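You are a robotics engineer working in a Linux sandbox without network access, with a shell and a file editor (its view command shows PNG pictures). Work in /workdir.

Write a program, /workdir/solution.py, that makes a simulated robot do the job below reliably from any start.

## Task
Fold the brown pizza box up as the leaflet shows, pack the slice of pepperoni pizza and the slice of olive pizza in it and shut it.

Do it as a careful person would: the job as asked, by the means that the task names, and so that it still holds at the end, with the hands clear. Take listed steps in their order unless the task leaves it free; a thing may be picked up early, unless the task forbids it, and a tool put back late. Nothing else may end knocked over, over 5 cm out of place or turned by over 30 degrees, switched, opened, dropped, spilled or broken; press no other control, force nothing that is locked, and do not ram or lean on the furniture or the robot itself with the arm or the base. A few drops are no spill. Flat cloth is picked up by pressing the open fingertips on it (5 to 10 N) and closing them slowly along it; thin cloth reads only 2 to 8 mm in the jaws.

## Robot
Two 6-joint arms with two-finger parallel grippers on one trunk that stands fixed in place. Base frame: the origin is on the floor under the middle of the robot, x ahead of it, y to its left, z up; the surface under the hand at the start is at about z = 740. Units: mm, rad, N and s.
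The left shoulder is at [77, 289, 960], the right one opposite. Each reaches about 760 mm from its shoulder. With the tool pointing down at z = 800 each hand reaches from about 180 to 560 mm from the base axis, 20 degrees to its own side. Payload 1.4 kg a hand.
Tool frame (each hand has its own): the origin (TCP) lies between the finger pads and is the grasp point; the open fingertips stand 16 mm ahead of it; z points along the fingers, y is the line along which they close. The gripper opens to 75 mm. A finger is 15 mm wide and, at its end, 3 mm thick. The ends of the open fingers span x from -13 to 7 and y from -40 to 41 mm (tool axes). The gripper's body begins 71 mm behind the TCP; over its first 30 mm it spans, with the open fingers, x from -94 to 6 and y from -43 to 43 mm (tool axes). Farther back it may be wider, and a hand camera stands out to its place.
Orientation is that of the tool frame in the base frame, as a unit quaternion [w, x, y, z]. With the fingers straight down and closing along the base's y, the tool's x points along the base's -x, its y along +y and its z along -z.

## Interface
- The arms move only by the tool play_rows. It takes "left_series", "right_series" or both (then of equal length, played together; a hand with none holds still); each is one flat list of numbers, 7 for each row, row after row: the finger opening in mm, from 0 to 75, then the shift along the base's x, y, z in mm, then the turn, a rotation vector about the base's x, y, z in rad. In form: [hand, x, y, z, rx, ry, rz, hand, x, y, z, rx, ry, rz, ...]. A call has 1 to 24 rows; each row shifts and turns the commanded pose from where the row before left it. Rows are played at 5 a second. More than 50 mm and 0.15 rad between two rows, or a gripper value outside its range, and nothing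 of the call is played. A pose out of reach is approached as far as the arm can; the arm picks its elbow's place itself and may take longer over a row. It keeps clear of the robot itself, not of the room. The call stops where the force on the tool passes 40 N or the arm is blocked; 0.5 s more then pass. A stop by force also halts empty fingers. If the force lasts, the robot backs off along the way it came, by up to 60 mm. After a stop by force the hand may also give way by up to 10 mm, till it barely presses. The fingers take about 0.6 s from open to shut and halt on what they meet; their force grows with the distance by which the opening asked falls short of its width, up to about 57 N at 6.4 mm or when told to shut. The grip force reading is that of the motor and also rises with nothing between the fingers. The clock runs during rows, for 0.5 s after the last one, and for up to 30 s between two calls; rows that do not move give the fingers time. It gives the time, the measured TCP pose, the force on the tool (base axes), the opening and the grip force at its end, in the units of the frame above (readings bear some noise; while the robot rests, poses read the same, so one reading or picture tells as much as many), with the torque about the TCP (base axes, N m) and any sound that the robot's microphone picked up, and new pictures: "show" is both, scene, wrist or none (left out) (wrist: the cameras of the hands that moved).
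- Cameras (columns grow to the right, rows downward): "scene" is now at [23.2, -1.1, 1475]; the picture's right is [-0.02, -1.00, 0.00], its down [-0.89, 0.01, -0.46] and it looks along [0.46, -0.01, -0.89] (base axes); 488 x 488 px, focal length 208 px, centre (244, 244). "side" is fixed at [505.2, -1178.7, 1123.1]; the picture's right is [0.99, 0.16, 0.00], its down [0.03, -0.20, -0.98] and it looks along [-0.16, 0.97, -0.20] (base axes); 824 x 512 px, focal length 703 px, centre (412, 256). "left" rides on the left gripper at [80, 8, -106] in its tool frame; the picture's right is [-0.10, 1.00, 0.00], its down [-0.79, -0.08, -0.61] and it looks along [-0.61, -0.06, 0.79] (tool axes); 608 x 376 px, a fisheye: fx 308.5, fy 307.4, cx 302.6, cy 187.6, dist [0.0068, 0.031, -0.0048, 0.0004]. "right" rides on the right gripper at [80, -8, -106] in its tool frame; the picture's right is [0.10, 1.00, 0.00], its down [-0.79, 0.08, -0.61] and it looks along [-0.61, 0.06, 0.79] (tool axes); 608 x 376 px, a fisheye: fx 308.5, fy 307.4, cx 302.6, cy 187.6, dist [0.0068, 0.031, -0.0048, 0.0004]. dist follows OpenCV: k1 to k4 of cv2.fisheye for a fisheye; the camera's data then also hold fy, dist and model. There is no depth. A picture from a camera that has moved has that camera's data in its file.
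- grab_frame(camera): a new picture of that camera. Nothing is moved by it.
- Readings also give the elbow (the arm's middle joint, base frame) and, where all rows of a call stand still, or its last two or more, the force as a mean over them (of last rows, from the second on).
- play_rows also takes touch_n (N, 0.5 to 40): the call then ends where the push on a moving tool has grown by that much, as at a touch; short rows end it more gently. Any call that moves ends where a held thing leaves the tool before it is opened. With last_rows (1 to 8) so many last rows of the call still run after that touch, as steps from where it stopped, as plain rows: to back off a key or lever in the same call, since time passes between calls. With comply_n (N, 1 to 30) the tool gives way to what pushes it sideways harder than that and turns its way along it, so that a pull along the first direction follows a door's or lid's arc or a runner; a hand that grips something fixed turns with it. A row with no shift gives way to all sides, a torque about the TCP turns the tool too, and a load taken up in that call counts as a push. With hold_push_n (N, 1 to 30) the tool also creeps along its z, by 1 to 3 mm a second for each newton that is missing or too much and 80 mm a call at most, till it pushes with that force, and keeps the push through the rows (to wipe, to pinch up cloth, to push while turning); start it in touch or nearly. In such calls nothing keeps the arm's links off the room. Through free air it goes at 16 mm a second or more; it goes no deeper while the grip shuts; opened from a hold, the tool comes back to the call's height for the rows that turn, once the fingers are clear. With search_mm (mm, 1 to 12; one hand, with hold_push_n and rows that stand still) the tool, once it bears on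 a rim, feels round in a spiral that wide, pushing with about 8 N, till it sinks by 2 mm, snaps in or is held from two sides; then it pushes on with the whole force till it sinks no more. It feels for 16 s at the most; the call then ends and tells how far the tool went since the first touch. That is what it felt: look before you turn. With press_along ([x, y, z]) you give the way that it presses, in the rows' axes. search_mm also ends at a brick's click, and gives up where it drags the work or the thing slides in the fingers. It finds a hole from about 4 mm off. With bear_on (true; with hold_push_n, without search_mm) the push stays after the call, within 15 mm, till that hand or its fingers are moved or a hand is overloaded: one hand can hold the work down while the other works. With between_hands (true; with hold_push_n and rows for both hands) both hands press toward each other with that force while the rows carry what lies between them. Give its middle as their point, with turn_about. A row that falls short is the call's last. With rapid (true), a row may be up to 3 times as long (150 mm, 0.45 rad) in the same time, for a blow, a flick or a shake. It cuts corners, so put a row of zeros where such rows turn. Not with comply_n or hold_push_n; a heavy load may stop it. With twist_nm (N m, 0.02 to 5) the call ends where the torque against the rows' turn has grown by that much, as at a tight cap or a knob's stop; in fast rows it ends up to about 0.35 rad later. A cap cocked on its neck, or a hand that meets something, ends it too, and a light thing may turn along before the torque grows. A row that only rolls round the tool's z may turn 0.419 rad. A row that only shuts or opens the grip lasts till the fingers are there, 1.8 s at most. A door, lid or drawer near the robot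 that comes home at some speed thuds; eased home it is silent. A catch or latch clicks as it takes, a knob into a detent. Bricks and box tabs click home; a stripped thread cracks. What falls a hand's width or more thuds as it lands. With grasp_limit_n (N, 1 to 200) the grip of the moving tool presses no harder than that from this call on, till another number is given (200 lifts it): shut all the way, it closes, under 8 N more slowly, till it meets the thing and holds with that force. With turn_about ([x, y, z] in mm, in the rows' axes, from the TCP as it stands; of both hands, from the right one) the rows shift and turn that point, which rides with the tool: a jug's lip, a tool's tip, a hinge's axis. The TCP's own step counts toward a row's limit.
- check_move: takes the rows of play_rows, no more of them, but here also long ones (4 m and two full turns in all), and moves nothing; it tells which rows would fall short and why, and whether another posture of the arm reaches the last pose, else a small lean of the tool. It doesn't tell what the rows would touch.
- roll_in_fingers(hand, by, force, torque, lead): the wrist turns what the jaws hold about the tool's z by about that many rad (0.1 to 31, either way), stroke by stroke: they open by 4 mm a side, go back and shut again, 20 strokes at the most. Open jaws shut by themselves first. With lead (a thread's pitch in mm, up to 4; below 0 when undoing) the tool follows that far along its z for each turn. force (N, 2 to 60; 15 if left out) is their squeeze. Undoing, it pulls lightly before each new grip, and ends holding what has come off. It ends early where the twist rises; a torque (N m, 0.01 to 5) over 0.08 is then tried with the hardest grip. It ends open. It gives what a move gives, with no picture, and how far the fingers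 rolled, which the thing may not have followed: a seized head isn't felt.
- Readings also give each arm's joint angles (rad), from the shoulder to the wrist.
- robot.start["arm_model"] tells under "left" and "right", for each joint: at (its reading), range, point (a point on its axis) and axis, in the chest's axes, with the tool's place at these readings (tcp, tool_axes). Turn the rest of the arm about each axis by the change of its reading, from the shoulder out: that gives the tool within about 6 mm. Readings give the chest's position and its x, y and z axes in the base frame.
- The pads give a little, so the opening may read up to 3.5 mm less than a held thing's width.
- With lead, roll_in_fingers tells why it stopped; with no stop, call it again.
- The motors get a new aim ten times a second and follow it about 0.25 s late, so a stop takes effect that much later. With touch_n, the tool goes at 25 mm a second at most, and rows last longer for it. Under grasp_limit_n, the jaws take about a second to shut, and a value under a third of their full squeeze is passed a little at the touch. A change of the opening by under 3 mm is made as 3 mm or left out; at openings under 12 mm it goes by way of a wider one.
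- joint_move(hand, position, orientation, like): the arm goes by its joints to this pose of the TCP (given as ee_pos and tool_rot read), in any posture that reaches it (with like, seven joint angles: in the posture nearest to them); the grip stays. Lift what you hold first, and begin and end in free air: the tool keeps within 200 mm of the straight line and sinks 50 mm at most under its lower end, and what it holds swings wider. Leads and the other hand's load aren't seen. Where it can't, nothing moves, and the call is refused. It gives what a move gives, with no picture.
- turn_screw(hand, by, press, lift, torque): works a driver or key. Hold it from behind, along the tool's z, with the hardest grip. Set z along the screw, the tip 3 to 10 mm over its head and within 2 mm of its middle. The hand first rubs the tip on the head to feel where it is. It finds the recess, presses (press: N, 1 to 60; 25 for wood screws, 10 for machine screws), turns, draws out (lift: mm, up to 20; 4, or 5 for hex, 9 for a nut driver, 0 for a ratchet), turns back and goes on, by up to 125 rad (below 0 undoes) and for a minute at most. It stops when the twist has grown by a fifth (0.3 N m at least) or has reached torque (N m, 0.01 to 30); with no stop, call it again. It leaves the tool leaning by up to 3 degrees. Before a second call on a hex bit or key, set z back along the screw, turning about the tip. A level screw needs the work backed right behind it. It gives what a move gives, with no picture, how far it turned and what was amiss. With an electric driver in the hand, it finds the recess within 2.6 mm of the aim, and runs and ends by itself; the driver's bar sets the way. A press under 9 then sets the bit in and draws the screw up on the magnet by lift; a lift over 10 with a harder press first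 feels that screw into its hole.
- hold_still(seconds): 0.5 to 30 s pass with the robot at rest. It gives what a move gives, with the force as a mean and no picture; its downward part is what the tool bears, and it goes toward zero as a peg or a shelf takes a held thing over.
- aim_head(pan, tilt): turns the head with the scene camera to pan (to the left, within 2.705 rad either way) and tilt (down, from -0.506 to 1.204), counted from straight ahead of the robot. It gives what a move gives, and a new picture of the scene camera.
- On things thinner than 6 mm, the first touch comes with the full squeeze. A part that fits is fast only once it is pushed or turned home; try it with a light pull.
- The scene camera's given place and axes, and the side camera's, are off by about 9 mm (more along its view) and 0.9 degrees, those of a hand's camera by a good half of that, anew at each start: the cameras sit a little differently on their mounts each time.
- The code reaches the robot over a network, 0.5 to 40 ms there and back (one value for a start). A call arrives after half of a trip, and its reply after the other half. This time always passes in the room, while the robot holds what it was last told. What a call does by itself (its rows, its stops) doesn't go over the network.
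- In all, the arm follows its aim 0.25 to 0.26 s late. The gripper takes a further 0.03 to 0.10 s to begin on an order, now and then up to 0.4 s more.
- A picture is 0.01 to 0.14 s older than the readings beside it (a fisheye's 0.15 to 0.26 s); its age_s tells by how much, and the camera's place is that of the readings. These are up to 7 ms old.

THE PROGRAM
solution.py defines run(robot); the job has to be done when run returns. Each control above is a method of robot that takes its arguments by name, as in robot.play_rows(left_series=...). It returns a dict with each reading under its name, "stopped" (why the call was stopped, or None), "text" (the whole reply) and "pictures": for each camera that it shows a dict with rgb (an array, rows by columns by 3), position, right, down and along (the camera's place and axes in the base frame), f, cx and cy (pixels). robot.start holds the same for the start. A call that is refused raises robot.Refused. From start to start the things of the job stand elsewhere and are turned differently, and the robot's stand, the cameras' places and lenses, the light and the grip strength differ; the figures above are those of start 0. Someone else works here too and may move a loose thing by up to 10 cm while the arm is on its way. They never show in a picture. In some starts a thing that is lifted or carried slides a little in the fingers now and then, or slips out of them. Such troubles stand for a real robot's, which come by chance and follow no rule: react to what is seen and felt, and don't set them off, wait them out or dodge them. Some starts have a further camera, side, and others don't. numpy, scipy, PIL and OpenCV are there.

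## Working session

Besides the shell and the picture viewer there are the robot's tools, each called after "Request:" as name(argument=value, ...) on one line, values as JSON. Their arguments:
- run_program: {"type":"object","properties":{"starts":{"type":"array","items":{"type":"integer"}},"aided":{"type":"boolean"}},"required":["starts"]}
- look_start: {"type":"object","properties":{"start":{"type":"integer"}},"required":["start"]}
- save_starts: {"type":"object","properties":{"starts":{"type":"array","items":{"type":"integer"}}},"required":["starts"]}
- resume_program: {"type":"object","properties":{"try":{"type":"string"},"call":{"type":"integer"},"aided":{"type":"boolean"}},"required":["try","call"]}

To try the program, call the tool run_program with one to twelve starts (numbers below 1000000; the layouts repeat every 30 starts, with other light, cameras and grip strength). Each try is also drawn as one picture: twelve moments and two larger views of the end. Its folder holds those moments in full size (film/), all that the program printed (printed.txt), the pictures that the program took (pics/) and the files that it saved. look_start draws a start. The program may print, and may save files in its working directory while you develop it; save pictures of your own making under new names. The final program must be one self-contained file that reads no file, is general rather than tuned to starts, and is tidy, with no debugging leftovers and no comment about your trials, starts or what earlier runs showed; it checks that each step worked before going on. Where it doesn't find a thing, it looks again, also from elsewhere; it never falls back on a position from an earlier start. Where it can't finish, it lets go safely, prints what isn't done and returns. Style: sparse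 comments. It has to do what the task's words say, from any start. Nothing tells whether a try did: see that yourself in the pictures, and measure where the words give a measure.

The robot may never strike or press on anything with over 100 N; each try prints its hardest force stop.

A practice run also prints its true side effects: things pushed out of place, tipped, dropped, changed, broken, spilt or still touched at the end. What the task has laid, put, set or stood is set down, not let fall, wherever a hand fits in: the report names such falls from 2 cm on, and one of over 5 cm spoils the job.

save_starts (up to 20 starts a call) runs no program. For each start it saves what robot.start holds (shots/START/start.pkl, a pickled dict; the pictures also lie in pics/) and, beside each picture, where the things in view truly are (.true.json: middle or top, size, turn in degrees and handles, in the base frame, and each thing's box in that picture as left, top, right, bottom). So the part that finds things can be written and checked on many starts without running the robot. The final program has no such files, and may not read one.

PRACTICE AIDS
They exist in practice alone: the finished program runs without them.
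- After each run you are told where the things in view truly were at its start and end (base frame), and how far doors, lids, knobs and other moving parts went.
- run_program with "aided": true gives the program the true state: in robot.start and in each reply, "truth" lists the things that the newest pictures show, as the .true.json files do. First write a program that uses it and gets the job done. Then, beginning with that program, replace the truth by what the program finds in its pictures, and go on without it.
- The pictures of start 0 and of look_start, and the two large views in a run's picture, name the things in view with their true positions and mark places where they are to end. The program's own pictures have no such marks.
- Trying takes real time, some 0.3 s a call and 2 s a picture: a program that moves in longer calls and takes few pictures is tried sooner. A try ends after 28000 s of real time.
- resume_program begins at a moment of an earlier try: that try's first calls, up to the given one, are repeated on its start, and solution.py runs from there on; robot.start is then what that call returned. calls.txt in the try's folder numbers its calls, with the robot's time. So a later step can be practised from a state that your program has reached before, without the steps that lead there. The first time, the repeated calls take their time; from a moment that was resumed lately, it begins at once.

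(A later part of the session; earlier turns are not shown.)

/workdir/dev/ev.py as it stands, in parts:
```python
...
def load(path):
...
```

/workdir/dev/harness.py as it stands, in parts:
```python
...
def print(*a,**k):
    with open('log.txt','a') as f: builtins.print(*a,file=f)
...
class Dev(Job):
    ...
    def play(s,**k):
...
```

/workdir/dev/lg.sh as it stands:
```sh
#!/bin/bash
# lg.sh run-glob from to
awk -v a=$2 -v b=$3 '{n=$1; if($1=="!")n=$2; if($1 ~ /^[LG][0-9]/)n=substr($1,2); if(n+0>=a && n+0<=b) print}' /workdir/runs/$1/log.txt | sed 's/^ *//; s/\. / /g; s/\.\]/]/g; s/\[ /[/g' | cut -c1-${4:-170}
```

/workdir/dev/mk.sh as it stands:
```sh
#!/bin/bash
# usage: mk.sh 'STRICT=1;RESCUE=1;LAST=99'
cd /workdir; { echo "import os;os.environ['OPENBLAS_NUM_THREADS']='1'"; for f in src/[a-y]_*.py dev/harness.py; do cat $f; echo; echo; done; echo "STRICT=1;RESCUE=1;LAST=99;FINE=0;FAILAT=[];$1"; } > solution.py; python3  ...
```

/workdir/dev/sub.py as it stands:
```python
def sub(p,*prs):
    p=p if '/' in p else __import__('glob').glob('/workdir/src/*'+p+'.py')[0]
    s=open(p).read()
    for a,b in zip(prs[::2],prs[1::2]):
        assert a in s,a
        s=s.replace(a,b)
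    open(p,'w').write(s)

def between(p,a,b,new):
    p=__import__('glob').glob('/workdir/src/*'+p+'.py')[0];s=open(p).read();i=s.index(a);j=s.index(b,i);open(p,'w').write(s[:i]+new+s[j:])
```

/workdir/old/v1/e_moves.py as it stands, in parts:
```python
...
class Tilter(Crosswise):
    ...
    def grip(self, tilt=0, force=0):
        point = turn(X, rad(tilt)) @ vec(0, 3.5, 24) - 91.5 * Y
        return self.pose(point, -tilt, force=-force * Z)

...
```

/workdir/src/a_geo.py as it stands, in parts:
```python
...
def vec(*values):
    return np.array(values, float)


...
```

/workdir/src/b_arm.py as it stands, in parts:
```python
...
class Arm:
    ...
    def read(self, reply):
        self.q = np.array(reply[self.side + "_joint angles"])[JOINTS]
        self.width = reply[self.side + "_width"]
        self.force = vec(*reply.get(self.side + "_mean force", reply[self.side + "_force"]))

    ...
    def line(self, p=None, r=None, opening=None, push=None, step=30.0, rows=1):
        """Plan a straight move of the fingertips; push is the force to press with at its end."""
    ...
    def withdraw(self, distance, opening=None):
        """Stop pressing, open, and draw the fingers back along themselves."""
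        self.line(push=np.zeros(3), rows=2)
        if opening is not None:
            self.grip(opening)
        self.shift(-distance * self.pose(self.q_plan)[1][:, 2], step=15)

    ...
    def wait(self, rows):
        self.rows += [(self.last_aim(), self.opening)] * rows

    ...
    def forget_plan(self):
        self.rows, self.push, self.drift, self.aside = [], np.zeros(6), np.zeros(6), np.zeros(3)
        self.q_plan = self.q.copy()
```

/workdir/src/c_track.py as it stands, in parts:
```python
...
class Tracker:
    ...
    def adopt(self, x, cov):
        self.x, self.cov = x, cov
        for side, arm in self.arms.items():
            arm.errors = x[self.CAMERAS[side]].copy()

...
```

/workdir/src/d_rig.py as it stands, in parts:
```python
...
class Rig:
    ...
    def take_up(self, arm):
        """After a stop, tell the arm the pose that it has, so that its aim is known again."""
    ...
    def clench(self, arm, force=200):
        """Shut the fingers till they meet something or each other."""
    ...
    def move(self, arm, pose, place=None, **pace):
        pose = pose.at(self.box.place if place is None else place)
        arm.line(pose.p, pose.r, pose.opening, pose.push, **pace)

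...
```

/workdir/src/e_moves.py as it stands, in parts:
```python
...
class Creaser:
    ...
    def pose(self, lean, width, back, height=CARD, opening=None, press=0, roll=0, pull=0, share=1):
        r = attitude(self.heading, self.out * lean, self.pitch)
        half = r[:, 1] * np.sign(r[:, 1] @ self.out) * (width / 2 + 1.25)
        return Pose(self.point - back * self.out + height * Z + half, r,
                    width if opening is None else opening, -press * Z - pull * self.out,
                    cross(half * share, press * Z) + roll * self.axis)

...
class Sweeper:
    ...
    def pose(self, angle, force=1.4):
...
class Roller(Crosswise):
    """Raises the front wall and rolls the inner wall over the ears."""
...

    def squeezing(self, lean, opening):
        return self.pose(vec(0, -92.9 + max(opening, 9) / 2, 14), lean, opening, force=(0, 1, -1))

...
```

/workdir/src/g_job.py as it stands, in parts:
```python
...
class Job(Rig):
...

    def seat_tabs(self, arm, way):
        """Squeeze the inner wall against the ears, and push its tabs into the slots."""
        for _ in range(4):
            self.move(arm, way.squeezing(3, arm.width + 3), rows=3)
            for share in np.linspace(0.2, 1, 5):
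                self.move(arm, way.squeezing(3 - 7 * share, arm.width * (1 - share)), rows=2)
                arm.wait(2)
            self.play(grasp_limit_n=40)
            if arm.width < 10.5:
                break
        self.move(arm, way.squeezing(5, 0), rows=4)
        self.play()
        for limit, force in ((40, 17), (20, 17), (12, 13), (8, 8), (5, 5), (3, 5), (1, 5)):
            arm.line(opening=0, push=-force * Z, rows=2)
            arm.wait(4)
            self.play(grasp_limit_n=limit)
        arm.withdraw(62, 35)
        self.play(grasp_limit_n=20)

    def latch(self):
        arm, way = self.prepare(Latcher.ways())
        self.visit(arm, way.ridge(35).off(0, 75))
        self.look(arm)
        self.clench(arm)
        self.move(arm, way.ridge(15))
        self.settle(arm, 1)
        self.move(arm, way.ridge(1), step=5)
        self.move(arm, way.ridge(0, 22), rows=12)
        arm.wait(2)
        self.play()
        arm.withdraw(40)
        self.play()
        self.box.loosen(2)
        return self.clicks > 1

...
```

```bash
cd /workdir && grep -h "plan.*Roller" runs/074_start75/log.txt runs/075_start75/log.txt | cut -c1-140; ls runs/074_start75/v | grep pkl | head -12 | tr '\n' ' '; dev/lg.sh 074_start75 394 400 200; sed -n 1,60p src/c_track.py | grep -n "def adopt" -A12
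cat > exp/s1.py <<'E'
def exp(job):
    rec=pickle.load(open(sorted(f for f in __import__('glob').glob('/workdir/runs/074_start75/v/*.pkl') if int(f[-8:-4])<400)[-1],'rb'))
    job.box.adopt(rec['x'],rec['cov'])
    arm=job.right;way=Roller(-42,0,PITCH)
    for a in job.arms.values(): a.read(job.robot.r.start);a.rows=[]
    job.take_up(arm);arm.forget_plan();arm.opening=0
    def go(lean,limit,force=1,rows=4,fy=1):
        p=way.squeezing(lean,0);p.push[:3]=0,fy,-force
        job.move(arm,p,rows=rows);arm.wait(2);print('  go',lean,limit,force)
    for s in SEQ:
        go(*s);job.play(grasp_limit_n=s[1])
        if job.clicks>1: break
    arm.withdraw(62,35);arm.wait(12);job.play(grasp_limit_n=20)
E
```

```text
  plan [341.8 261.6  -1.2] r:Rolleroff-42.0,fli180.0,pit-15.0,cos4.0 l:SideHolderalo38.0,fli180.0,lea25.0,cos1.0 8s
  plan [402.1 270.5  44.1] r:Rolleroff-42.0,fli0.0,pit36.0,cos6.0 l:SideHolderalo45.0,fli180.0,lea15.0,cos0.0 6s
  plan [402.2 267.4  43.9] r:Rolleroff-22.0,fli0.0,pit36.0,cos4.0 l:SideHolderalo55.0,fli180.0,lea15.0,cos1.0 0s
  plan [399.3 266.7  42.4] r:Rolleroff-22.0,fli0.0,pit36.0,cos4.0 l:SideHolderalo55.0,fli180.0,lea15.0,cos1.0 0s
  plan [416.6 248.5  44.8] r:Rolleroff-42.0,fli0.0,pit36.0,cos6.0 l:SideHolderalo30.0,fli180.0,lea25.0,cos2.0 5s
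  plan [341.7 261.3  -1.2] r:Rolleroff-42.0,fli180.0,pit-15.0,cos4.0 l:SideHolderalo38.0,fli180.0,lea25.0,cos1.0 8s
0321.pkl 0324.pkl 0339.pkl 0343.pkl 0353.pkl 0361.pkl 0378.pkl 0384.pkl 0392.pkl 0415.pkl 0416.pkl 0419.pkl 394 roll_front:2215 r[-46 -69 33] lag[4 -12.7 -21.1] w50.9 g4.0 F[-3 -11 10] | front=91 top=77 inner=29 fe+=105 s-=91 fe-=106 350 261 741 -2.0 0
! 395 stopped in row 8 (right hand): the held thing left the tool; the commanded pose is now the measured one
395 roll_front:2215 r[-43 -74 26] lag[1.2 -7.6 -13.9] w39.9 g2.3 F[-0 -2 3] | top=89 inner=41 fe+=91 s-=89 fe-=93 350 261 741 -2.0 0
398 roll_front:2215 l[87 30 2] lag[3.3 0.4 3.1] w2.3 g27.5 F[-1 4 23] r[-42 -80 26] lag[-0.5 -1 -14.5] w22.4 g18.0 F[-2 -11 7] | top=98 inner=59 350 262 741 -2.0 0
399 roll_front:2221 r[-41 -86 28] lag[-0.9 -2 -12.3] w11.8 g30.8 F[-1 -0 4] | front=89 top=72 inner=100 fe+=90 fe-=90 350 262 741 -2.0 0
400 roll_front:2221 r[-39 -87 26] lag[-3 -1.8 -10.7] w9.5 g35.8 F[1 4 3] | top=66 inner=113 350 262 741 -2.0 0
```

```bash
cd /workdir && sed -i 's/Roller(-42,0,PITCH)/Roller(-42,180,15)/' exp/s1.py && dev/mk.sh 'STRICT=0;RESCUE=0;SEQ=[(-4,40),(5,40),(12,40),(12,40,14),(12,20,14),(12,12,10),(-4,20),(12,20),(12,20,12),(-4,12),(12,12),(12,12,10)]' && cat exp/s1.py >> solution.py
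```

```text
(no output)
```

Request:
resume_program(try="074_start75", call=400, aided=true)

```text
start 75: the program ran to its end; ended at 970 s after 14 calls; force stops 0; side effects: pizza box is still touched; pizza box right side is still touched; picture: runs/076_start75/film.png
truly, at the start (base frame, mm): brown pizza box middle [370.0, 255.0, 741.0], turned 7.0 degrees; slice of pepperoni pizza middle [356.0, -62.0, 761.0], turned -170.0 degrees; brown pizza box inside top [370.0, 257.0, 743.0], turned 7.0 degrees; slice of olive pizza middle [456.0, -24.0, 761.0], turned 12.0 degrees; brown pizza box back wall middle [356.0, 370.0, 741.0], turned to -0.0 degrees (shut 90.0, open 0.0); brown pizza box left back ear middle [246.0, 356.0, 741.0], turned to 0.0 degrees (shut 90.0, open 0.0); brown pizza box left side middle [261.0, 241.0, 741.0], turned to 0.0 degrees (shut 90.0, open 0.0); brown pizza box lid middle [342.0, 480.0, 741.0], turned to 0.0 degrees (shut 90.0, open 0.0); brown pizza box left lid wing middle [242.0, 470.0, 741.0], turned to 0.0 degrees (shut 90.0, open 0.0); brown pizza box right back ear middle [465.0, 383.0, 741.0], turned to 0.0 degrees (shut 90.0, open 0.0); brown pizza box right side middle [480.0, 269.0, 741.0], turned to 0.0 degrees (shut 90.0, open 0.0); brown pizza box front wall middle [385.0, 140.0, 741.0], turned to -0.0 degrees (shut 90.0, open 0.0); brown pizza box left front ear middle [275.0, 125.0, 741.0], turned to -0.0 degrees (shut 90.0, open 0.0); brown pizza box right lid wing middle [442.0, 495.0, 741.0], turned to 0.0 degrees (shut 90.0, open 0.0); brown pizza box wall top middle [388.0, 113.0, 741.0], turned to -0.0 degrees (shut 90.0, open 0.0); brown pizza box lid flap middle [329.0,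 585.0, 741.0], turned to 0.0 degrees (shut 90.0, open 0.0)
truly, at the end (base frame, mm): brown pizza box middle [348.0, 262.0, 741.0], turned -3.0 degrees; slice of pepperoni pizza middle [356.0, -62.0, 761.0], turned -170.0 degrees; brown pizza box inside top [348.0, 264.0, 743.0], turned -3.0 degrees; slice of olive pizza middle [456.0, -24.0, 761.0], turned 12.0 degrees; brown pizza box right side middle [434.0, 257.0, 766.0], turned to 90.3 degrees (shut 90.0, open 0.0); brown pizza box right back ear middle [412.0, 347.0, 765.0], turned to 89.4 degrees (shut 90.0, open 0.0); brown pizza box left front ear middle [285.0, 177.0, 766.0], turned to 89.9 degrees (shut 90.0, open 0.0); brown pizza box wall top middle [343.0, 173.0, 790.0], turned to 77.7 degrees (shut 90.0, open 0.0); brown pizza box inner wall middle [343.0, 177.0, 767.0], turned to 101.3 degrees (shut 90.0, open 0.0); brown pizza box front wall middle [343.0, 170.0, 766.0], turned to 89.6 degrees (shut 90.0, open 0.0); brown pizza box back wall middle [354.0, 377.0, 742.0], turned to 0.0 degrees (shut 90.0, open 0.0); brown pizza box left side middle [261.0, 266.0, 766.0], turned to 88.5 degrees (shut 90.0, open 0.0); brown pizza box right front ear middle [400.0, 170.0, 765.0], turned to 89.6 degrees (shut 90.0, open 0.0); brown pizza box left back ear middle [292.0, 353.0, 766.0], turned to 90.4 degrees (shut 90.0, open 0.0); brown pizza box right lid wing middle [460.0, 486.0, 742.0], turned to 0.1 degrees (shut 90.0, open 0.0); brown pizza box lid middle [360.0, 488.0, 742.0], turned to -0.0 degrees (shut 90.0, open 0.0)
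truly, parts that move: brown pizza box back wall turns from 90 (shut) to 0 (open) degrees: -0 at the start, -1.5 to 0.4 on the way, 0 at the end; brown pizza box left back ear turns from 90 (shut) to 0 (open) degrees: 0 at the start, 0 to 90.7 on the way, 90.4 at the end; brown pizza box left side turns from 90 (shut) to 0 (open) degrees: 0 at the start, 0 to 91.5 on the way, 88.5 at the end; brown pizza box lid turns from 90 (shut) to 0 (open) degrees: 0 at the start, 0 to 0 on the way, -0 at the end; brown pizza box left lid wing turns from 90 (shut) to 0 (open) degrees: 0 at the start, 0 to 0 on the way, 0 at the end; brown pizza box right back ear turns from 90 (shut) to 0 (open) degrees: 0 at the start, 0 to 89.6 on the way, 89.4 at the end; brown pizza box right side turns from 90 (shut) to 0 (open) degrees: 0 at the start, 0 to 90.9 on the way, 90.3 at the end; brown pizza box front wall turns from 90 (shut) to 0 (open) degrees: -0 at the start, -0 to 91.1 on the way, 89.6 at the end
```

```bash
cd /workdir && cat runs/076*/log.txt | sed 's/^ *//; s/\. / /g; s/\.\]/]/g; s/\[ /[/g' | cut -c1-170
```

```text
RESUMED /workdir/runs/075_start75/ck7.5_408.key
go -4 40 1
410 exp:2766 r[-41 -82 25] lag[-0.8 -6.7 -9.8] w9.9 g33.7 F[1 5 3] | 90.1 65.0 114.1 90.6 88.2 89.7 89.7 tab6.94/1.87 350 261 741 -2.0 0
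go 5 40 1
411 exp:2766 r[-41 -82 24] lag[-0.6 -6.2 -8.8] w9.1 g33.8 F[-2 -7 4] | 90.5 71.7 108.4 90.6 88.3 90.0 90.0 tab6.38/1.08 350 262 741 -2.0 0
go 12 40 1
412 exp:2766 r[-47 -81 24] lag[1.2 -19.4 -9 ] w9.9 g34.0 F[-1 -5 6] | 90.5 72.3 107.8 90.6 88.3 90.0 90.0 tab6.40/1.01 348 264 741 -4.0 0
go 12 40 14
413 exp:2766 r[-49 -81 20] lag[3.9 -19.5 -5.6] w10.3 g36.2 F[-1 -7 17] | 90.5 72.8 107.4 90.6 88.3 90.0 90.0 tab6.33/0.96 348 264 741 -4.0 0
go 12 20 14
414 exp:2766 r[-48 -81 20] lag[2.9 -19 -5 ] w10.3 g22.4 F[0 -1 19] | 90.5 72.7 107.4 90.5 88.3 90.0 90.0 tab6.42/0.97 348 264 741 -4.0 0
go 12 12 10
415 exp:2766 r[-48 -81 22] lag[2.4 -19 -6.9] w10.6 g12.1 F[1 0 16] | 90.5 72.8 107.4 90.5 88.3 90.0 90.0 tab6.33/0.96 348 264 741 -4.0 0
go -4 20 1
416 exp:2766 r[-42 -81 26] lag[0.5 -7.4 -10.3] w10.3 g23.5 F[-1 4 3] | 89.8 71.1 108.1 90.4 88.4 89.6 89.6 tab7.12/1.23 348 262 741 -3.0 0
go 12 20 1
417 exp:2766 r[-45 -84 23] lag[-0.1 -16.5 -8.4] w10.6 g21.9 F[-1 -5 4] | 90.5 76.2 104.1 90.4 88.5 90.0 90.0 tab6.35/0.57 348 262 741 -3.0 0
go 12 20 12
418 exp:2766 r[-48 -84 20] lag[2.3 -16.8 -5.5] w10.6 g22.2 F[0 -4 16] | 90.5 76.2 104.1 90.4 88.5 90.0 90.0 tab6.35/0.57 348 262 741 -3.0 0
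go -4 12 1
419 exp:2766 r[-43 -81 25] lag[0.7 -7.7 -9.3] w10.6 g14.7 F[-0 3 2] | 89.6 75.9 103.0 90.3 88.6 89.6 89.6 tab7.53/0.72 348 262 741 -3.0 0
go 12 12 1
420 exp:2766 r[-44 -84 23] lag[-1.4 -16.6 -8.3] w10.6 g15.2 F[-0 -5 5] | 90.5 78.3 102.1 90.3 88.7 90.0 90.0 tab6.32/0.33 348 262 741 -3.0 0
go 12 12 10
421 exp:2766 r[-46 -84 21] lag[0.7 -16.7 -6.1] w11.0 g11.4 F[1 -4 13] | 90.5 78.4 102.0 90.3 88.6 90.0 90.0 tab6.32/0.31 348 262 741 -3.0 0
422 exp:2768 r[-63 -96 76] lag[-1.5 -6.7 -5.4] w35.0 g0.0 F[0 -0 -1] | 89.6 77.7 101.3 90.3 88.5 89.6 89.9 tab7.50/0.51 348 262 741 -3.0 0
```

```bash
cd /workdir && dev/mk.sh 'STRICT=0;RESCUE=0;SEQ=[(-4,40),(5,40,10),(-2,20,14),(5,20,14),(-2,12,10),(5,12,10),(-2,8,7),(4,8,7),(0,4,4)]' && cat exp/s1.py >> solution.py
```

```text
(no output)
```

Request:
resume_program(try="074_start75", call=400, aided=true)

```text
start 75: the program ran to its end; ended at 964 s after 11 calls; force stops 0; side effects: pizza box is still touched; pizza box right side is still touched; picture: runs/077_start75/film.png
truly, at the start (base frame, mm): brown pizza box middle [370.0, 255.0, 741.0], turned 7.0 degrees; slice of pepperoni pizza middle [356.0, -62.0, 761.0], turned -170.0 degrees; brown pizza box inside top [370.0, 257.0, 743.0], turned 7.0 degrees; slice of olive pizza middle [456.0, -24.0, 761.0], turned 12.0 degrees; brown pizza box back wall middle [356.0, 370.0, 741.0], turned to -0.0 degrees (shut 90.0, open 0.0); brown pizza box left back ear middle [246.0, 356.0, 741.0], turned to 0.0 degrees (shut 90.0, open 0.0); brown pizza box left side middle [261.0, 241.0, 741.0], turned to 0.0 degrees (shut 90.0, open 0.0); brown pizza box lid middle [342.0, 480.0, 741.0], turned to 0.0 degrees (shut 90.0, open 0.0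); brown pizza box left lid wing middle [242.0, 470.0, 741.0], turned to 0.0 degrees (shut 90.0, open 0.0); brown pizza box right back ear middle [465.0, 383.0, 741.0], turned to 0.0 degrees (shut 90.0, open 0.0); brown pizza box right side middle [480.0, 269.0, 741.0], turned to 0.0 degrees (shut 90.0, open 0.0); brown pizza box front wall middle [385.0, 140.0, 741.0], turned to -0.0 degrees (shut 90.0, open 0.0); brown pizza box left front ear middle [275.0, 125.0, 741.0], turned to -0.0 degrees (shut 90.0, open 0.0); brown pizza box right lid wing middle [442.0, 495.0, 741.0], turned to 0.0 degrees (shut 90.0, open 0.0); brown pizza box wall top middle [388.0, 113.0, 741.0], turned to -0.0 degrees (shut 90.0, open 0.0); brown pizza box lid flap middle [329.0, 585.0, 741.0], turned to 0.0 degrees (shut 90.0, open 0.0)
truly, at the end (base frame, mm): brown pizza box middle [350.0, 261.0, 741.0], turned -2.0 degrees; slice of pepperoni pizza middle [356.0, -62.0, 761.0], turned -170.0 degrees; brown pizza box inside top [350.0, 263.0, 743.0], turned -2.0 degrees; slice of olive pizza middle [456.0, -24.0, 761.0], turned 12.0 degrees; brown pizza box right side middle [436.0, 258.0, 766.0], turned to 90.6 degrees (shut 90.0, open 0.0); brown pizza box right back ear middle [413.0, 347.0, 765.0], turned to 89.4 degrees (shut 90.0, open 0.0); brown pizza box wall top middle [346.0, 173.0, 790.0], turned to 76.8 degrees (shut 90.0, open 0.0); brown pizza box inner wall middle [347.0, 177.0, 767.0], turned to 102.1 degrees (shut 90.0, open 0.0); brown pizza box front wall middle [346.0, 170.0, 766.0], turned to 89.6 degrees (shut 90.0, open 0.0); brown pizza box left side middle [263.0, 265.0, 766.0], turned to 88.5 degrees (shut 90.0, open 0.0); brown pizza box back wall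 middle [355.0, 377.0, 741.0], turned to 0.0 degrees (shut 90.0, open 0.0); brown pizza box left back ear middle [293.0, 352.0, 766.0], turned to 90.4 degrees (shut 90.0, open 0.0); brown pizza box right lid wing middle [460.0, 487.0, 742.0], turned to 0.1 degrees (shut 90.0, open 0.0); brown pizza box lid middle [359.0, 487.0, 742.0], turned to -0.0 degrees (shut 90.0, open 0.0); pizza box leaflet middle [645.0, 423.0, 873.0], turned -83.0 degrees; wooden serving board middle [406.0, -43.0, 746.0], turned -70.0 degrees
truly, parts that move: brown pizza box back wall turns from 90 (shut) to 0 (open) degrees: -0 at the start, -0 to -0 on the way, 0 at the end; brown pizza box left back ear turns from 90 (shut) to 0 (open) degrees: 0 at the start, 0 to 90.4 on the way, 90.4 at the end; brown pizza box left side turns from 90 (shut) to 0 (open) degrees: 0 at the start, 0 to 88.6 on the way, 88.5 at the end; brown pizza box lid turns from 90 (shut) to 0 (open) degrees: 0 at the start, 0 to 0 on the way, -0 at the end; brown pizza box left lid wing turns from 90 (shut) to 0 (open) degrees: 0 at the start, 0 to 0 on the way, 0 at the end; brown pizza box right back ear turns from 90 (shut) to 0 (open) degrees: 0 at the start, 0 to 89.4 on the way, 89.4 at the end; brown pizza box right side turns from 90 (shut) to 0 (open) degrees: 0 at the start, 0 to 90.6 on the way, 90.6 at the end; brown pizza box front wall turns from 90 (shut) to 0 (open) degrees: -0 at the start, -0 to 90.5 on the way, 89.6 at the end
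```

```bash
cd /workdir && cat runs/077*/log.txt | sed 's/^ *//; s/\. / /g; s/\.\]/]/g; s/\[ /[/g' | cut -c1-170
```

```text
RESUMED /workdir/runs/075_start75/ck7.5_408.key
go -4 40 1
410 exp:2766 r[-41 -81 26] lag[-1 -7.1 -10.5] w9.9 g33.7 F[1 5 3] | 90.1 64.7 114.3 90.6 88.2 -1.0 -1.0 tab7.01/1.90 350 262 741 -2.0 0
go 5 40 10
411 exp:2766 r[-43 -82 22] lag[1.4 -5.8 -6.6] w9.1 g34.2 F[-2 -7 14] | 90.5 72.8 107.4 90.6 88.3 -1.0 -1.0 tab6.33/0.96 350 262 741 -2.0 0
go -2 20 14
412 exp:2766 r[-44 -83 22] lag[1.9 -5.3 -6 ] w9.5 g23.7 F[1 3 14] | 89.8 72.6 107.6 90.6 88.4 -1.0 -1.0 tab6.31/1.06 350 261 741 -2.0 0
go 5 20 14
413 exp:2766 r[-45 -83 20] lag[2.7 -5.6 -4.2] w9.1 g21.6 F[-1 -6 18] | 90.5 77.1 103.2 90.6 88.6 -1.0 -1.0 tab6.38/0.46 350 261 741 -2.0 0
go -2 12 10
414 exp:2766 r[-43 -82 22] lag[0.8 -6.4 -6.9] w9.9 g14.1 F[1 3 11] | 89.7 77.3 103.1 90.6 88.5 -1.0 -1.0 tab6.29/0.53 350 261 741 -2.0 0
go 5 12 10
415 exp:2766 r[-44 -83 20] lag[1.8 -5.2 -4.1] w9.5 g12.0 F[-1 -6 14] | 90.1 79.4 101.0 90.6 88.5 -1.0 -1.0 tab6.34/0.24 350 261 741 -2.0 0
go -2 8 7
416 exp:2766 r[-42 -83 22] lag[0.2 -6 -6.2] w9.9 g7.5 F[0 1 8] | 89.6 78.2 101.9 90.6 88.5 -1.0 -1.0 tab6.57/0.44 350 261 741 -2.0 0
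go 4 8 7
417 exp:2766 r[-42 -83 21] lag[0.4 -5 -5 ] w9.5 g4.8 F[-0 -5 10] | 89.7 78.6 101.8 90.6 88.5 -1.0 -1.0 tab6.32/0.38 350 261 741 -2.0 0
go 0 4 4
418 exp:2766 r[-42 -82 23] lag[-0.1 -6.5 -7 ] w9.9 g6.9 F[1 2 6] | 89.6 77.3 101.6 90.6 88.4 -1.0 -1.0 tab7.57/0.56 350 261 741 -2.0 0
419 exp:2768 r[-59 -88 75] lag[0.9 -0.7 0.9] w35.3 g0.1 F[0 -0 -1] | 89.6 76.8 102.1 90.6 88.5 -1.0 -1.0 tab7.56/0.61 350 261 741 -2.0 0
```

```bash
cd /workdir && cat dev/sub.py && python3 - <<'E'
exec(open('dev/sub.py').read())
between('job','    def seat_tabs(self, arm, way):','    def latch(self):','''    def seat_tabs(self, arm, way):
        """Squeeze the inner wall against the ears; the inner finger rises, so that the tabs can slide."""
        for enough in (10.5, 10.5, 10.5, 11.5, 12.5, 14):
            self.move(arm, way.squeezing(3, arm.width + 3), rows=3)
            for share in np.linspace(0.2, 1, 5):
                self.move(arm, way.squeezing(3 - 7 * share, arm.width * (1 - share)), rows=2)
                arm.wait(2)
            self.play(grasp_limit_n=40)
            if arm.width < enough and self.rock_tabs(arm, way):
                break
        arm.withdraw(62, 35)
        self.play(grasp_limit_n=20)

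    def rock_tabs(self, arm, way):
        """Rock the tabs into their slots; tells whether the wall stays doubled."""
        for lean, limit, force in ((5, 40, 14), (-3, 20, 1), (6, 20, 16), (-3, 12, 1), (6, 12, 13), (5, 7, 8)):
            self.move(arm, way.squeezing(lean, 0, force), rows=4)
            arm.wait(3)
            self.play(grasp_limit_n=limit)
            if self.clicks > 1:
                return True
        arm.line(push=np.zeros(3), rows=2)
        arm.grip(24, 18)
        self.play()
        self.clench(arm, 8)
        return arm.width < 13

''')
sub('moves','''    def squeezing(self, lean, opening):
        return self.pose(vec(0, -92.9 + max(opening, 9) / 2, 14), lean, opening, force=(0, 1, -1))''','''    def squeezing(self, lean, opening, press=1):
        return self.pose(vec(0, -92.9 + max(opening, 9) / 2, 14), lean, opening, force=(0, 1, -press))''')
E
sed -n 434,466p src/g_job.py; sed -n 260,405p src/e_moves.py
```

```text
def sub(p,*prs):
    p=p if '/' in p else __import__('glob').glob('/workdir/src/*'+p+'.py')[0]
    s=open(p).read()
    for a,b in zip(prs[::2],prs[1::2]):
        assert a in s,a
        s=s.replace(a,b)
    open(p,'w').write(s)

def between(p,a,b,new):
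    p=__import__('glob').glob('/workdir/src/*'+p+'.py')[0];s=open(p).read();i=s.index(a);j=s.index(b,i);open(p,'w').write(s[:i]+new+s[j:])
        self.play(grasp_limit_n=25)

    def seat_tabs(self, arm, way):
        """Squeeze the inner wall against the ears; the inner finger rises, so that the tabs can slide."""
        for enough in (10.5, 10.5, 10.5, 11.5, 12.5, 14):
            self.move(arm, way.squeezing(3, arm.width + 3), rows=3)
            for share in np.linspace(0.2, 1, 5):
                self.move(arm, way.squeezing(3 - 7 * share, arm.width * (1 - share)), rows=2)
                arm.wait(2)
            self.play(grasp_limit_n=40)
            if arm.width < enough and self.rock_tabs(arm, way):
                break
        arm.withdraw(62, 35)
        self.play(grasp_limit_n=20)

    def rock_tabs(self, arm, way):
        """Rock the tabs into their slots; tells whether the wall stays doubled."""
        for lean, limit, force in ((5, 40, 14), (-3, 20, 1), (6, 20, 16), (-3, 12, 1), (6, 12, 13), (5, 7, 8)):
            self.move(arm, way.squeezing(lean, 0, force), rows=4)
            arm.wait(3)
            self.play(grasp_limit_n=limit)
            if self.clicks > 1:
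                return True
        arm.line(push=np.zeros(3), rows=2)
        arm.grip(24, 18)
        self.play()
        self.clench(arm, 8)
        return arm.width < 13

    def latch(self):
        arm, way = self.prepare(Latcher.ways())
        self.visit(arm, way.ridge(35).off(0, 75))
        self.look(arm)


class Latcher:
    """The shut fingertips lie across the ridge of the front wall and press on it."""

    def __init__(self, along, heading, lean):
        self.along, self.r = along, attitude(heading, (-lean, 0))
        self.cost = abs(along) / 15 + abs(heading % 180 - 90) / 15 + lean / 5

    @classmethod
    def ways(cls):
        return [cls(*way) for way in grid((-30, 0, 30), (50, 90, 130, 230, 270, 310), (0, 12, 24))]

    def ridge(self, height, force=0):
        return Pose(vec(self.along, -86.5, 51.5 + height), self.r, force=-force * Z)

    def keys(self):
        return [self.ridge(30), self.ridge(0, 22)]


class Lowerer(Crosswise):
    """The shut fingers lift the end of the lid, bring it over, and then back the box up."""

    OFFSETS, PITCHES = (-40, -20, 0, 20, 40), (-15, 0, 10, 20, 30)

    def raising(self, back, lid=6):
        edge, normal = on_lid(back, lid, 173)
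        depth = np.interp(back, [30, 70], [14, 30])
        return self.pose(edge - depth * upward(max(back + lid, 62)) + 2.5 * Y,
                         np.interp(back, [30, 90], [35, 24]), force=1.2 * normal)

    def lowering(self, lid):
        point, normal = on_lid(90, lid, np.interp(lid, [6, 40], [143, 105]))
        return self.pose(point + 2.5 * Y, np.interp(lid, [6, 40], [24, 35]), force=2 * normal)

    def backing(self, force=0):
        return self.pose(vec(0, 95.5, 41), 35, force=-force * Y)

    def keys(self):
        return [self.raising(8).off(60 * upward(55)), self.raising(90), self.lowering(30),
                *[self.lowering(60)] * 2, *[self.backing(4)] * 3]


class Tucker(Crosswise):
    """Holds the front wall's ridge, tucks the flap in behind it and presses the lid down."""

    USUAL = 0, 5

    def holding(self):
        return self.pose(vec(0, -88, 49.6), -50, 9, 1, (0, 3.5, -18))

    def tucking(self, lid, flap, force):
        point, normal = on_flap(lid, flap, 24)
        pose = self.pose(point, -30, 34, -1)
        return Pose(pose.p, pose.r, 34, force * normal)

    def pressing(self, height, force=0):
        return self.pose(vec(0, -65, 49.6 + height), -15, force=-force * Z)

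    def keys(self):
        return [*[self.holding()] * 4, self.tucking(57, 55, 0).off(vec(0, 0, 30)),
                self.tucking(64, 80, 2.5), self.tucking(79, 101, 4), self.pressing(0, 6)]


class Server:
    """Takes a slice by its cut sides, next to its centre of weight, and lays it in the box."""

    def __init__(self, flip, pitch, lean, berth=None, cost=0):
        self.grip, self.berth = (flip, pitch, lean), berth
        self.r = attitude(flip - 90, (lean, 0), pitch)
        low = 3 + 5 * abs(np.sin(rad(pitch))) + 18 * abs(np.sin(rad(lean)))
        self.p = vec(0, 5 + pitch / 6 if flip else 11 - pitch / 6, low - CARD / 2)
        self.cost = cost or pitch ** 2 / 100 + lean ** 2 / 14 + flip / 120

    @classmethod
    def ways(cls):
        return [cls(*way) for way in grid((0, 180), range(-16, 41, 8), range(-12, 13, 4))]

    def pose(self, floor, opening, place=(0, 0, 0)):
        """In the frame in which the slice has that place."""
        spin = turn(Z, place[2])
        return Pose(vec(*place[:2], floor) + spin @ self.p, spin @ self.r, opening)

    def hover(self, floor):
        return self.pose(floor + 12, 70).off(-55 * self.r[:, 2])

    def slip(self, by):
        self.p, self.r = (self.p - by * vec(1, 1, 0)) @ turn(Z, by[2]), turn(Z, -by[2]) @ self.r

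    def keys(self):
        if self.berth is None:
            return [self.hover(BOARD[2]), self.pose(BOARD[2], 70), self.pose(85, 70)]
        return [self.pose(floor, 56, self.berth) for floor in (CARD, 85)]


class Raker:
    """The parted fingertips draw a far slice nearer, along -x."""

    def __init__(self, start, end, lean, cost):
        self.start, self.end, self.r, self.cost = start, end, attitude(0, lean), cost

    @classmethod
    def ways(cls, edge, pull):
        return [cls(edge + gap, edge + 7 - pull, size * turn(Z, rad(angle))[:2, 0], size / 4 - gap)
                for gap, size, angle in grid((22, 26, 30), range(9, 52, 3), range(150, 211, 15))]

    def pose(self, x, height=0):
        return Pose(vec(x, 0, BOARD[2] + 2 + np.abs(self.r[2, :2]) @ vec(6, 12) + height), self.r, 24)

    def keys(self):
        return [self.pose(x, height) for x in (self.start, self.end) for height in (0, 52)]


class Dragger:
    """The open fingertips press on the flat blank and slide it."""

    def __init__(self, spot, heading, pitch):
        self.spot, self.r, self.cost = spot, attitude(heading, pitch=pitch), pitch / 8

    @classmethod
    def ways(cls):
        return [cls(vec(*spot, 0), *way) for spot in grid((-35, 0, 35), (-35, 35))
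                for way in grid(range(0, 360, 45), (0, 15, 30))]

    def pose(self, height, force=(0, 0, 0)):
        return Pose(self.spot + height * Z, self.r, 75, force)

    def keys(self):
        return [self.pose(72), self.pose(2, -8 * Z)]


class Viewer:
    """The hand's camera looks down at a spot."""

    def __init__(self, pose, cost):
        self.pose, self.cost = pose, cost

    @classmethod
    def ways(cls, spot, distances):
        tools = [(attitude(heading, lean), norm(lean) / 8)
                 for heading in range(0, 360, 30) for lean in Presser.LEANS]
        return [cls(Pose(spot + r @ vec(0.42 * far - 28, 0, -far), r, 75), cost + far / 40)
                for r, cost in tools for far in distances if r[2] @ vec(0.4, 0, -0.92) > 0.7]

    def keys(self):
        return [self.pose]
```

```bash
cd /workdir && sed -n 95,182p src/c_find.py; grep -n "TROUBLES" -r src | head -3
```

```text
    seeds = grid(np.arange(400, 900, 20), np.arange(-400, 600, 40), rad(np.arange(-48, 49, 6)))
    return best_place(score, seeds, vec(10, 20, 0.05), known)


def board_blocks(place):
    """The board, and the food that lies within its rim."""
    return [block(vec(*place[:2], TABLE), turn(Z, place[2]), -size, size)
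            for size in (BOARD, BOARD + vec(-14, -22, CRUST_TOP))]


def leaflet_block(place):
    r = turn(Z, place[2]) @ turn(Y, np.arctan2(SHEET[0], SHEET[2]))
    return block(vec(*place[:2], TABLE), r, (-6, -SHEET[1] - 15, 0), (150, SHEET[1] + 15, 305))


def find_table_edge(view, place):
    """A point on the table's near edge, or where the trunk hides the table, and its normal."""
    light, middle = np.log(view.smooth[..., 2] + 20), vec(*place[:2], TABLE)
    plain = cv2.erode(view.free * (view.brown < 0.9), np.ones((5, 5), "u1"))
    reach, found = np.arange(50, max(place[0] - 170, 60), 1.5), []
    for angle in rad(np.arange(-4, 4.1, 0.25)):
        normal = turn(Z, angle) @ -X
        lines = (middle + reach[:, None, None] * normal
                 + np.linspace(place[1] - 500, place[1] + 330, 150)[:, None] * cross(Z, normal))
        pixels, seen = view.pixel(lines), view.pick(plain, lines) > 0
        across = 1.5 * unit(view.pixel(lines + normal) - pixels)
        before, step, after = np.abs(np.diff(
            [cv2.blur(sample(light, pixels + by * across), (5, 1)) for by in (-3, -1, 1, 3)], axis=0))
        share = (seen & (step > before + after / 2 + 0.03)).sum(1) / (seen.sum(1) + 15)
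        found += [(far - 80 * mark, far, angle) for far, mark in zip(reach, share) if mark > 0.5]
        if angle == 0:
            found.append((np.inf, reach[view.pick(view.free, lines).sum(1) > 15].max(initial=50), 0))
    _, far, angle = min(found)
    normal = turn(Z, angle) @ -X
    return middle + far * normal, normal


def slice_spots(extent, margin):
    """Points on a slice's top, how far they are from its tip, and how far beyond its outline."""
    spots = grid(np.arange(-44, 45, 2.2), np.arange(-61.2, 62, 2.2), [SLICE_TOP])
    across, along = np.abs(spots[:, 0]), spots[:, 1] + SLICE_LENGTH / 2
    radius = np.hypot(across, along)
    beyond = np.maximum(across * np.cos(SLICE_TAPER) - along * np.sin(SLICE_TAPER), radius - extent)
    return (values[beyond < margin] for values in (spots, radius, beyond))


def slice_score(view, kind, floor, extent=96, squash=1):
    """A score of places: how well the picture matches a slice there, soft shadows aside."""
    if kind == UPTURNED:
        spots, _, beyond = slice_spots(SLICE_LENGTH, 11)
        spots = spots * vec(squash, 1, 0.7) + floor * Z
        return contrast(view, 2.4 * view.redness, spots[beyond < 0], spots[beyond > 3])
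    spots, radius, _ = slice_spots(extent, -1)
    nearest = norm((spots[:, None] - TOPPINGS)[..., :2], axis=2).min(1)
    light = np.where(nearest == np.clip(nearest, *TOPPING_RADII[kind]), -1.3,
                     np.interp(radius, [81, 83, 86, 89], [0, -0.9, -0.8, -0.35]))
    u, v, _ = spots.T / 50
    shades = np.linalg.qr(np.transpose([u ** i * v ** j for i in range(4) for j in range(4 - i)]))[0]
    pattern = unit(light - light @ shades @ shades.T)

    def score(places):
        seen = view.pick(view.green, placed(places, spots * vec(squash, 1, 1) + floor * Z))
        seen = seen - seen @ shades @ shades.T
        return seen @ pattern / np.sqrt(dot(seen, seen) + 0.01 * len(spots))

    return score


def find_slice(view, kind, floor, middle, span):
    """The place of a slice that lies on a floor of that height, and how well it matches."""
    score, steps = slice_score(view, kind, floor), np.arange(-span, span, 2.0)
    if kind == UPTURNED:
        seeds = grid(middle[0] + steps[::6], middle[1] + steps[::6], rad(np.arange(-180, 180, 20)))
        red = view.pick(view.redness, placed(seeds, TOPPINGS + Z * (floor + SLICE_TOP))).sum(1)
        return best_place(score, seeds[np.argsort(-red)[:1500]], vec(5, 5, 0.12))
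    ground = grid(middle[0] + steps, middle[1] + steps, [TABLE + floor + SLICE_TOP])
    flat = view.pick(np.where(view.free, view.green, 0), ground).reshape(len(steps), -1)
    dark = gaussian_filter(cv2.morphologyEx(flat, cv2.MORPH_BLACKHAT, np.ones((15, 15), "u1")), 2.5)
    peaks = np.where(dark == cv2.dilate(dark, np.ones((7, 7), "u1")), dark, 0).ravel()
    seeds = [[*(ground[i] - turn(Z, angle) @ TOPPINGS[0])[:2], angle]
             for i in np.argsort(-peaks)[:40] for angle in rad(np.arange(-180, 180, 10))]
    return best_place(score, np.array(seeds), vec(2, 2, 0.08))


def gauge_slice(view, kind, place, floor, squash):
    """From near by, where the fingers may hide the crust: a slice's place and its mark."""
    seeds = place + grid(*[np.arange(-21, 22, 3)] * 2, rad([-10, 0, 10]))
    return best_place(slice_score(view, kind, floor, 76, squash), seeds, vec(1.5, 1.5, 0.05))
src/g_job.py:772:            except TROUBLES as trouble:
src/g_job.py:782:        except TROUBLES as trouble:
src/g_job.py:792:            with suppress(*TROUBLES):
```

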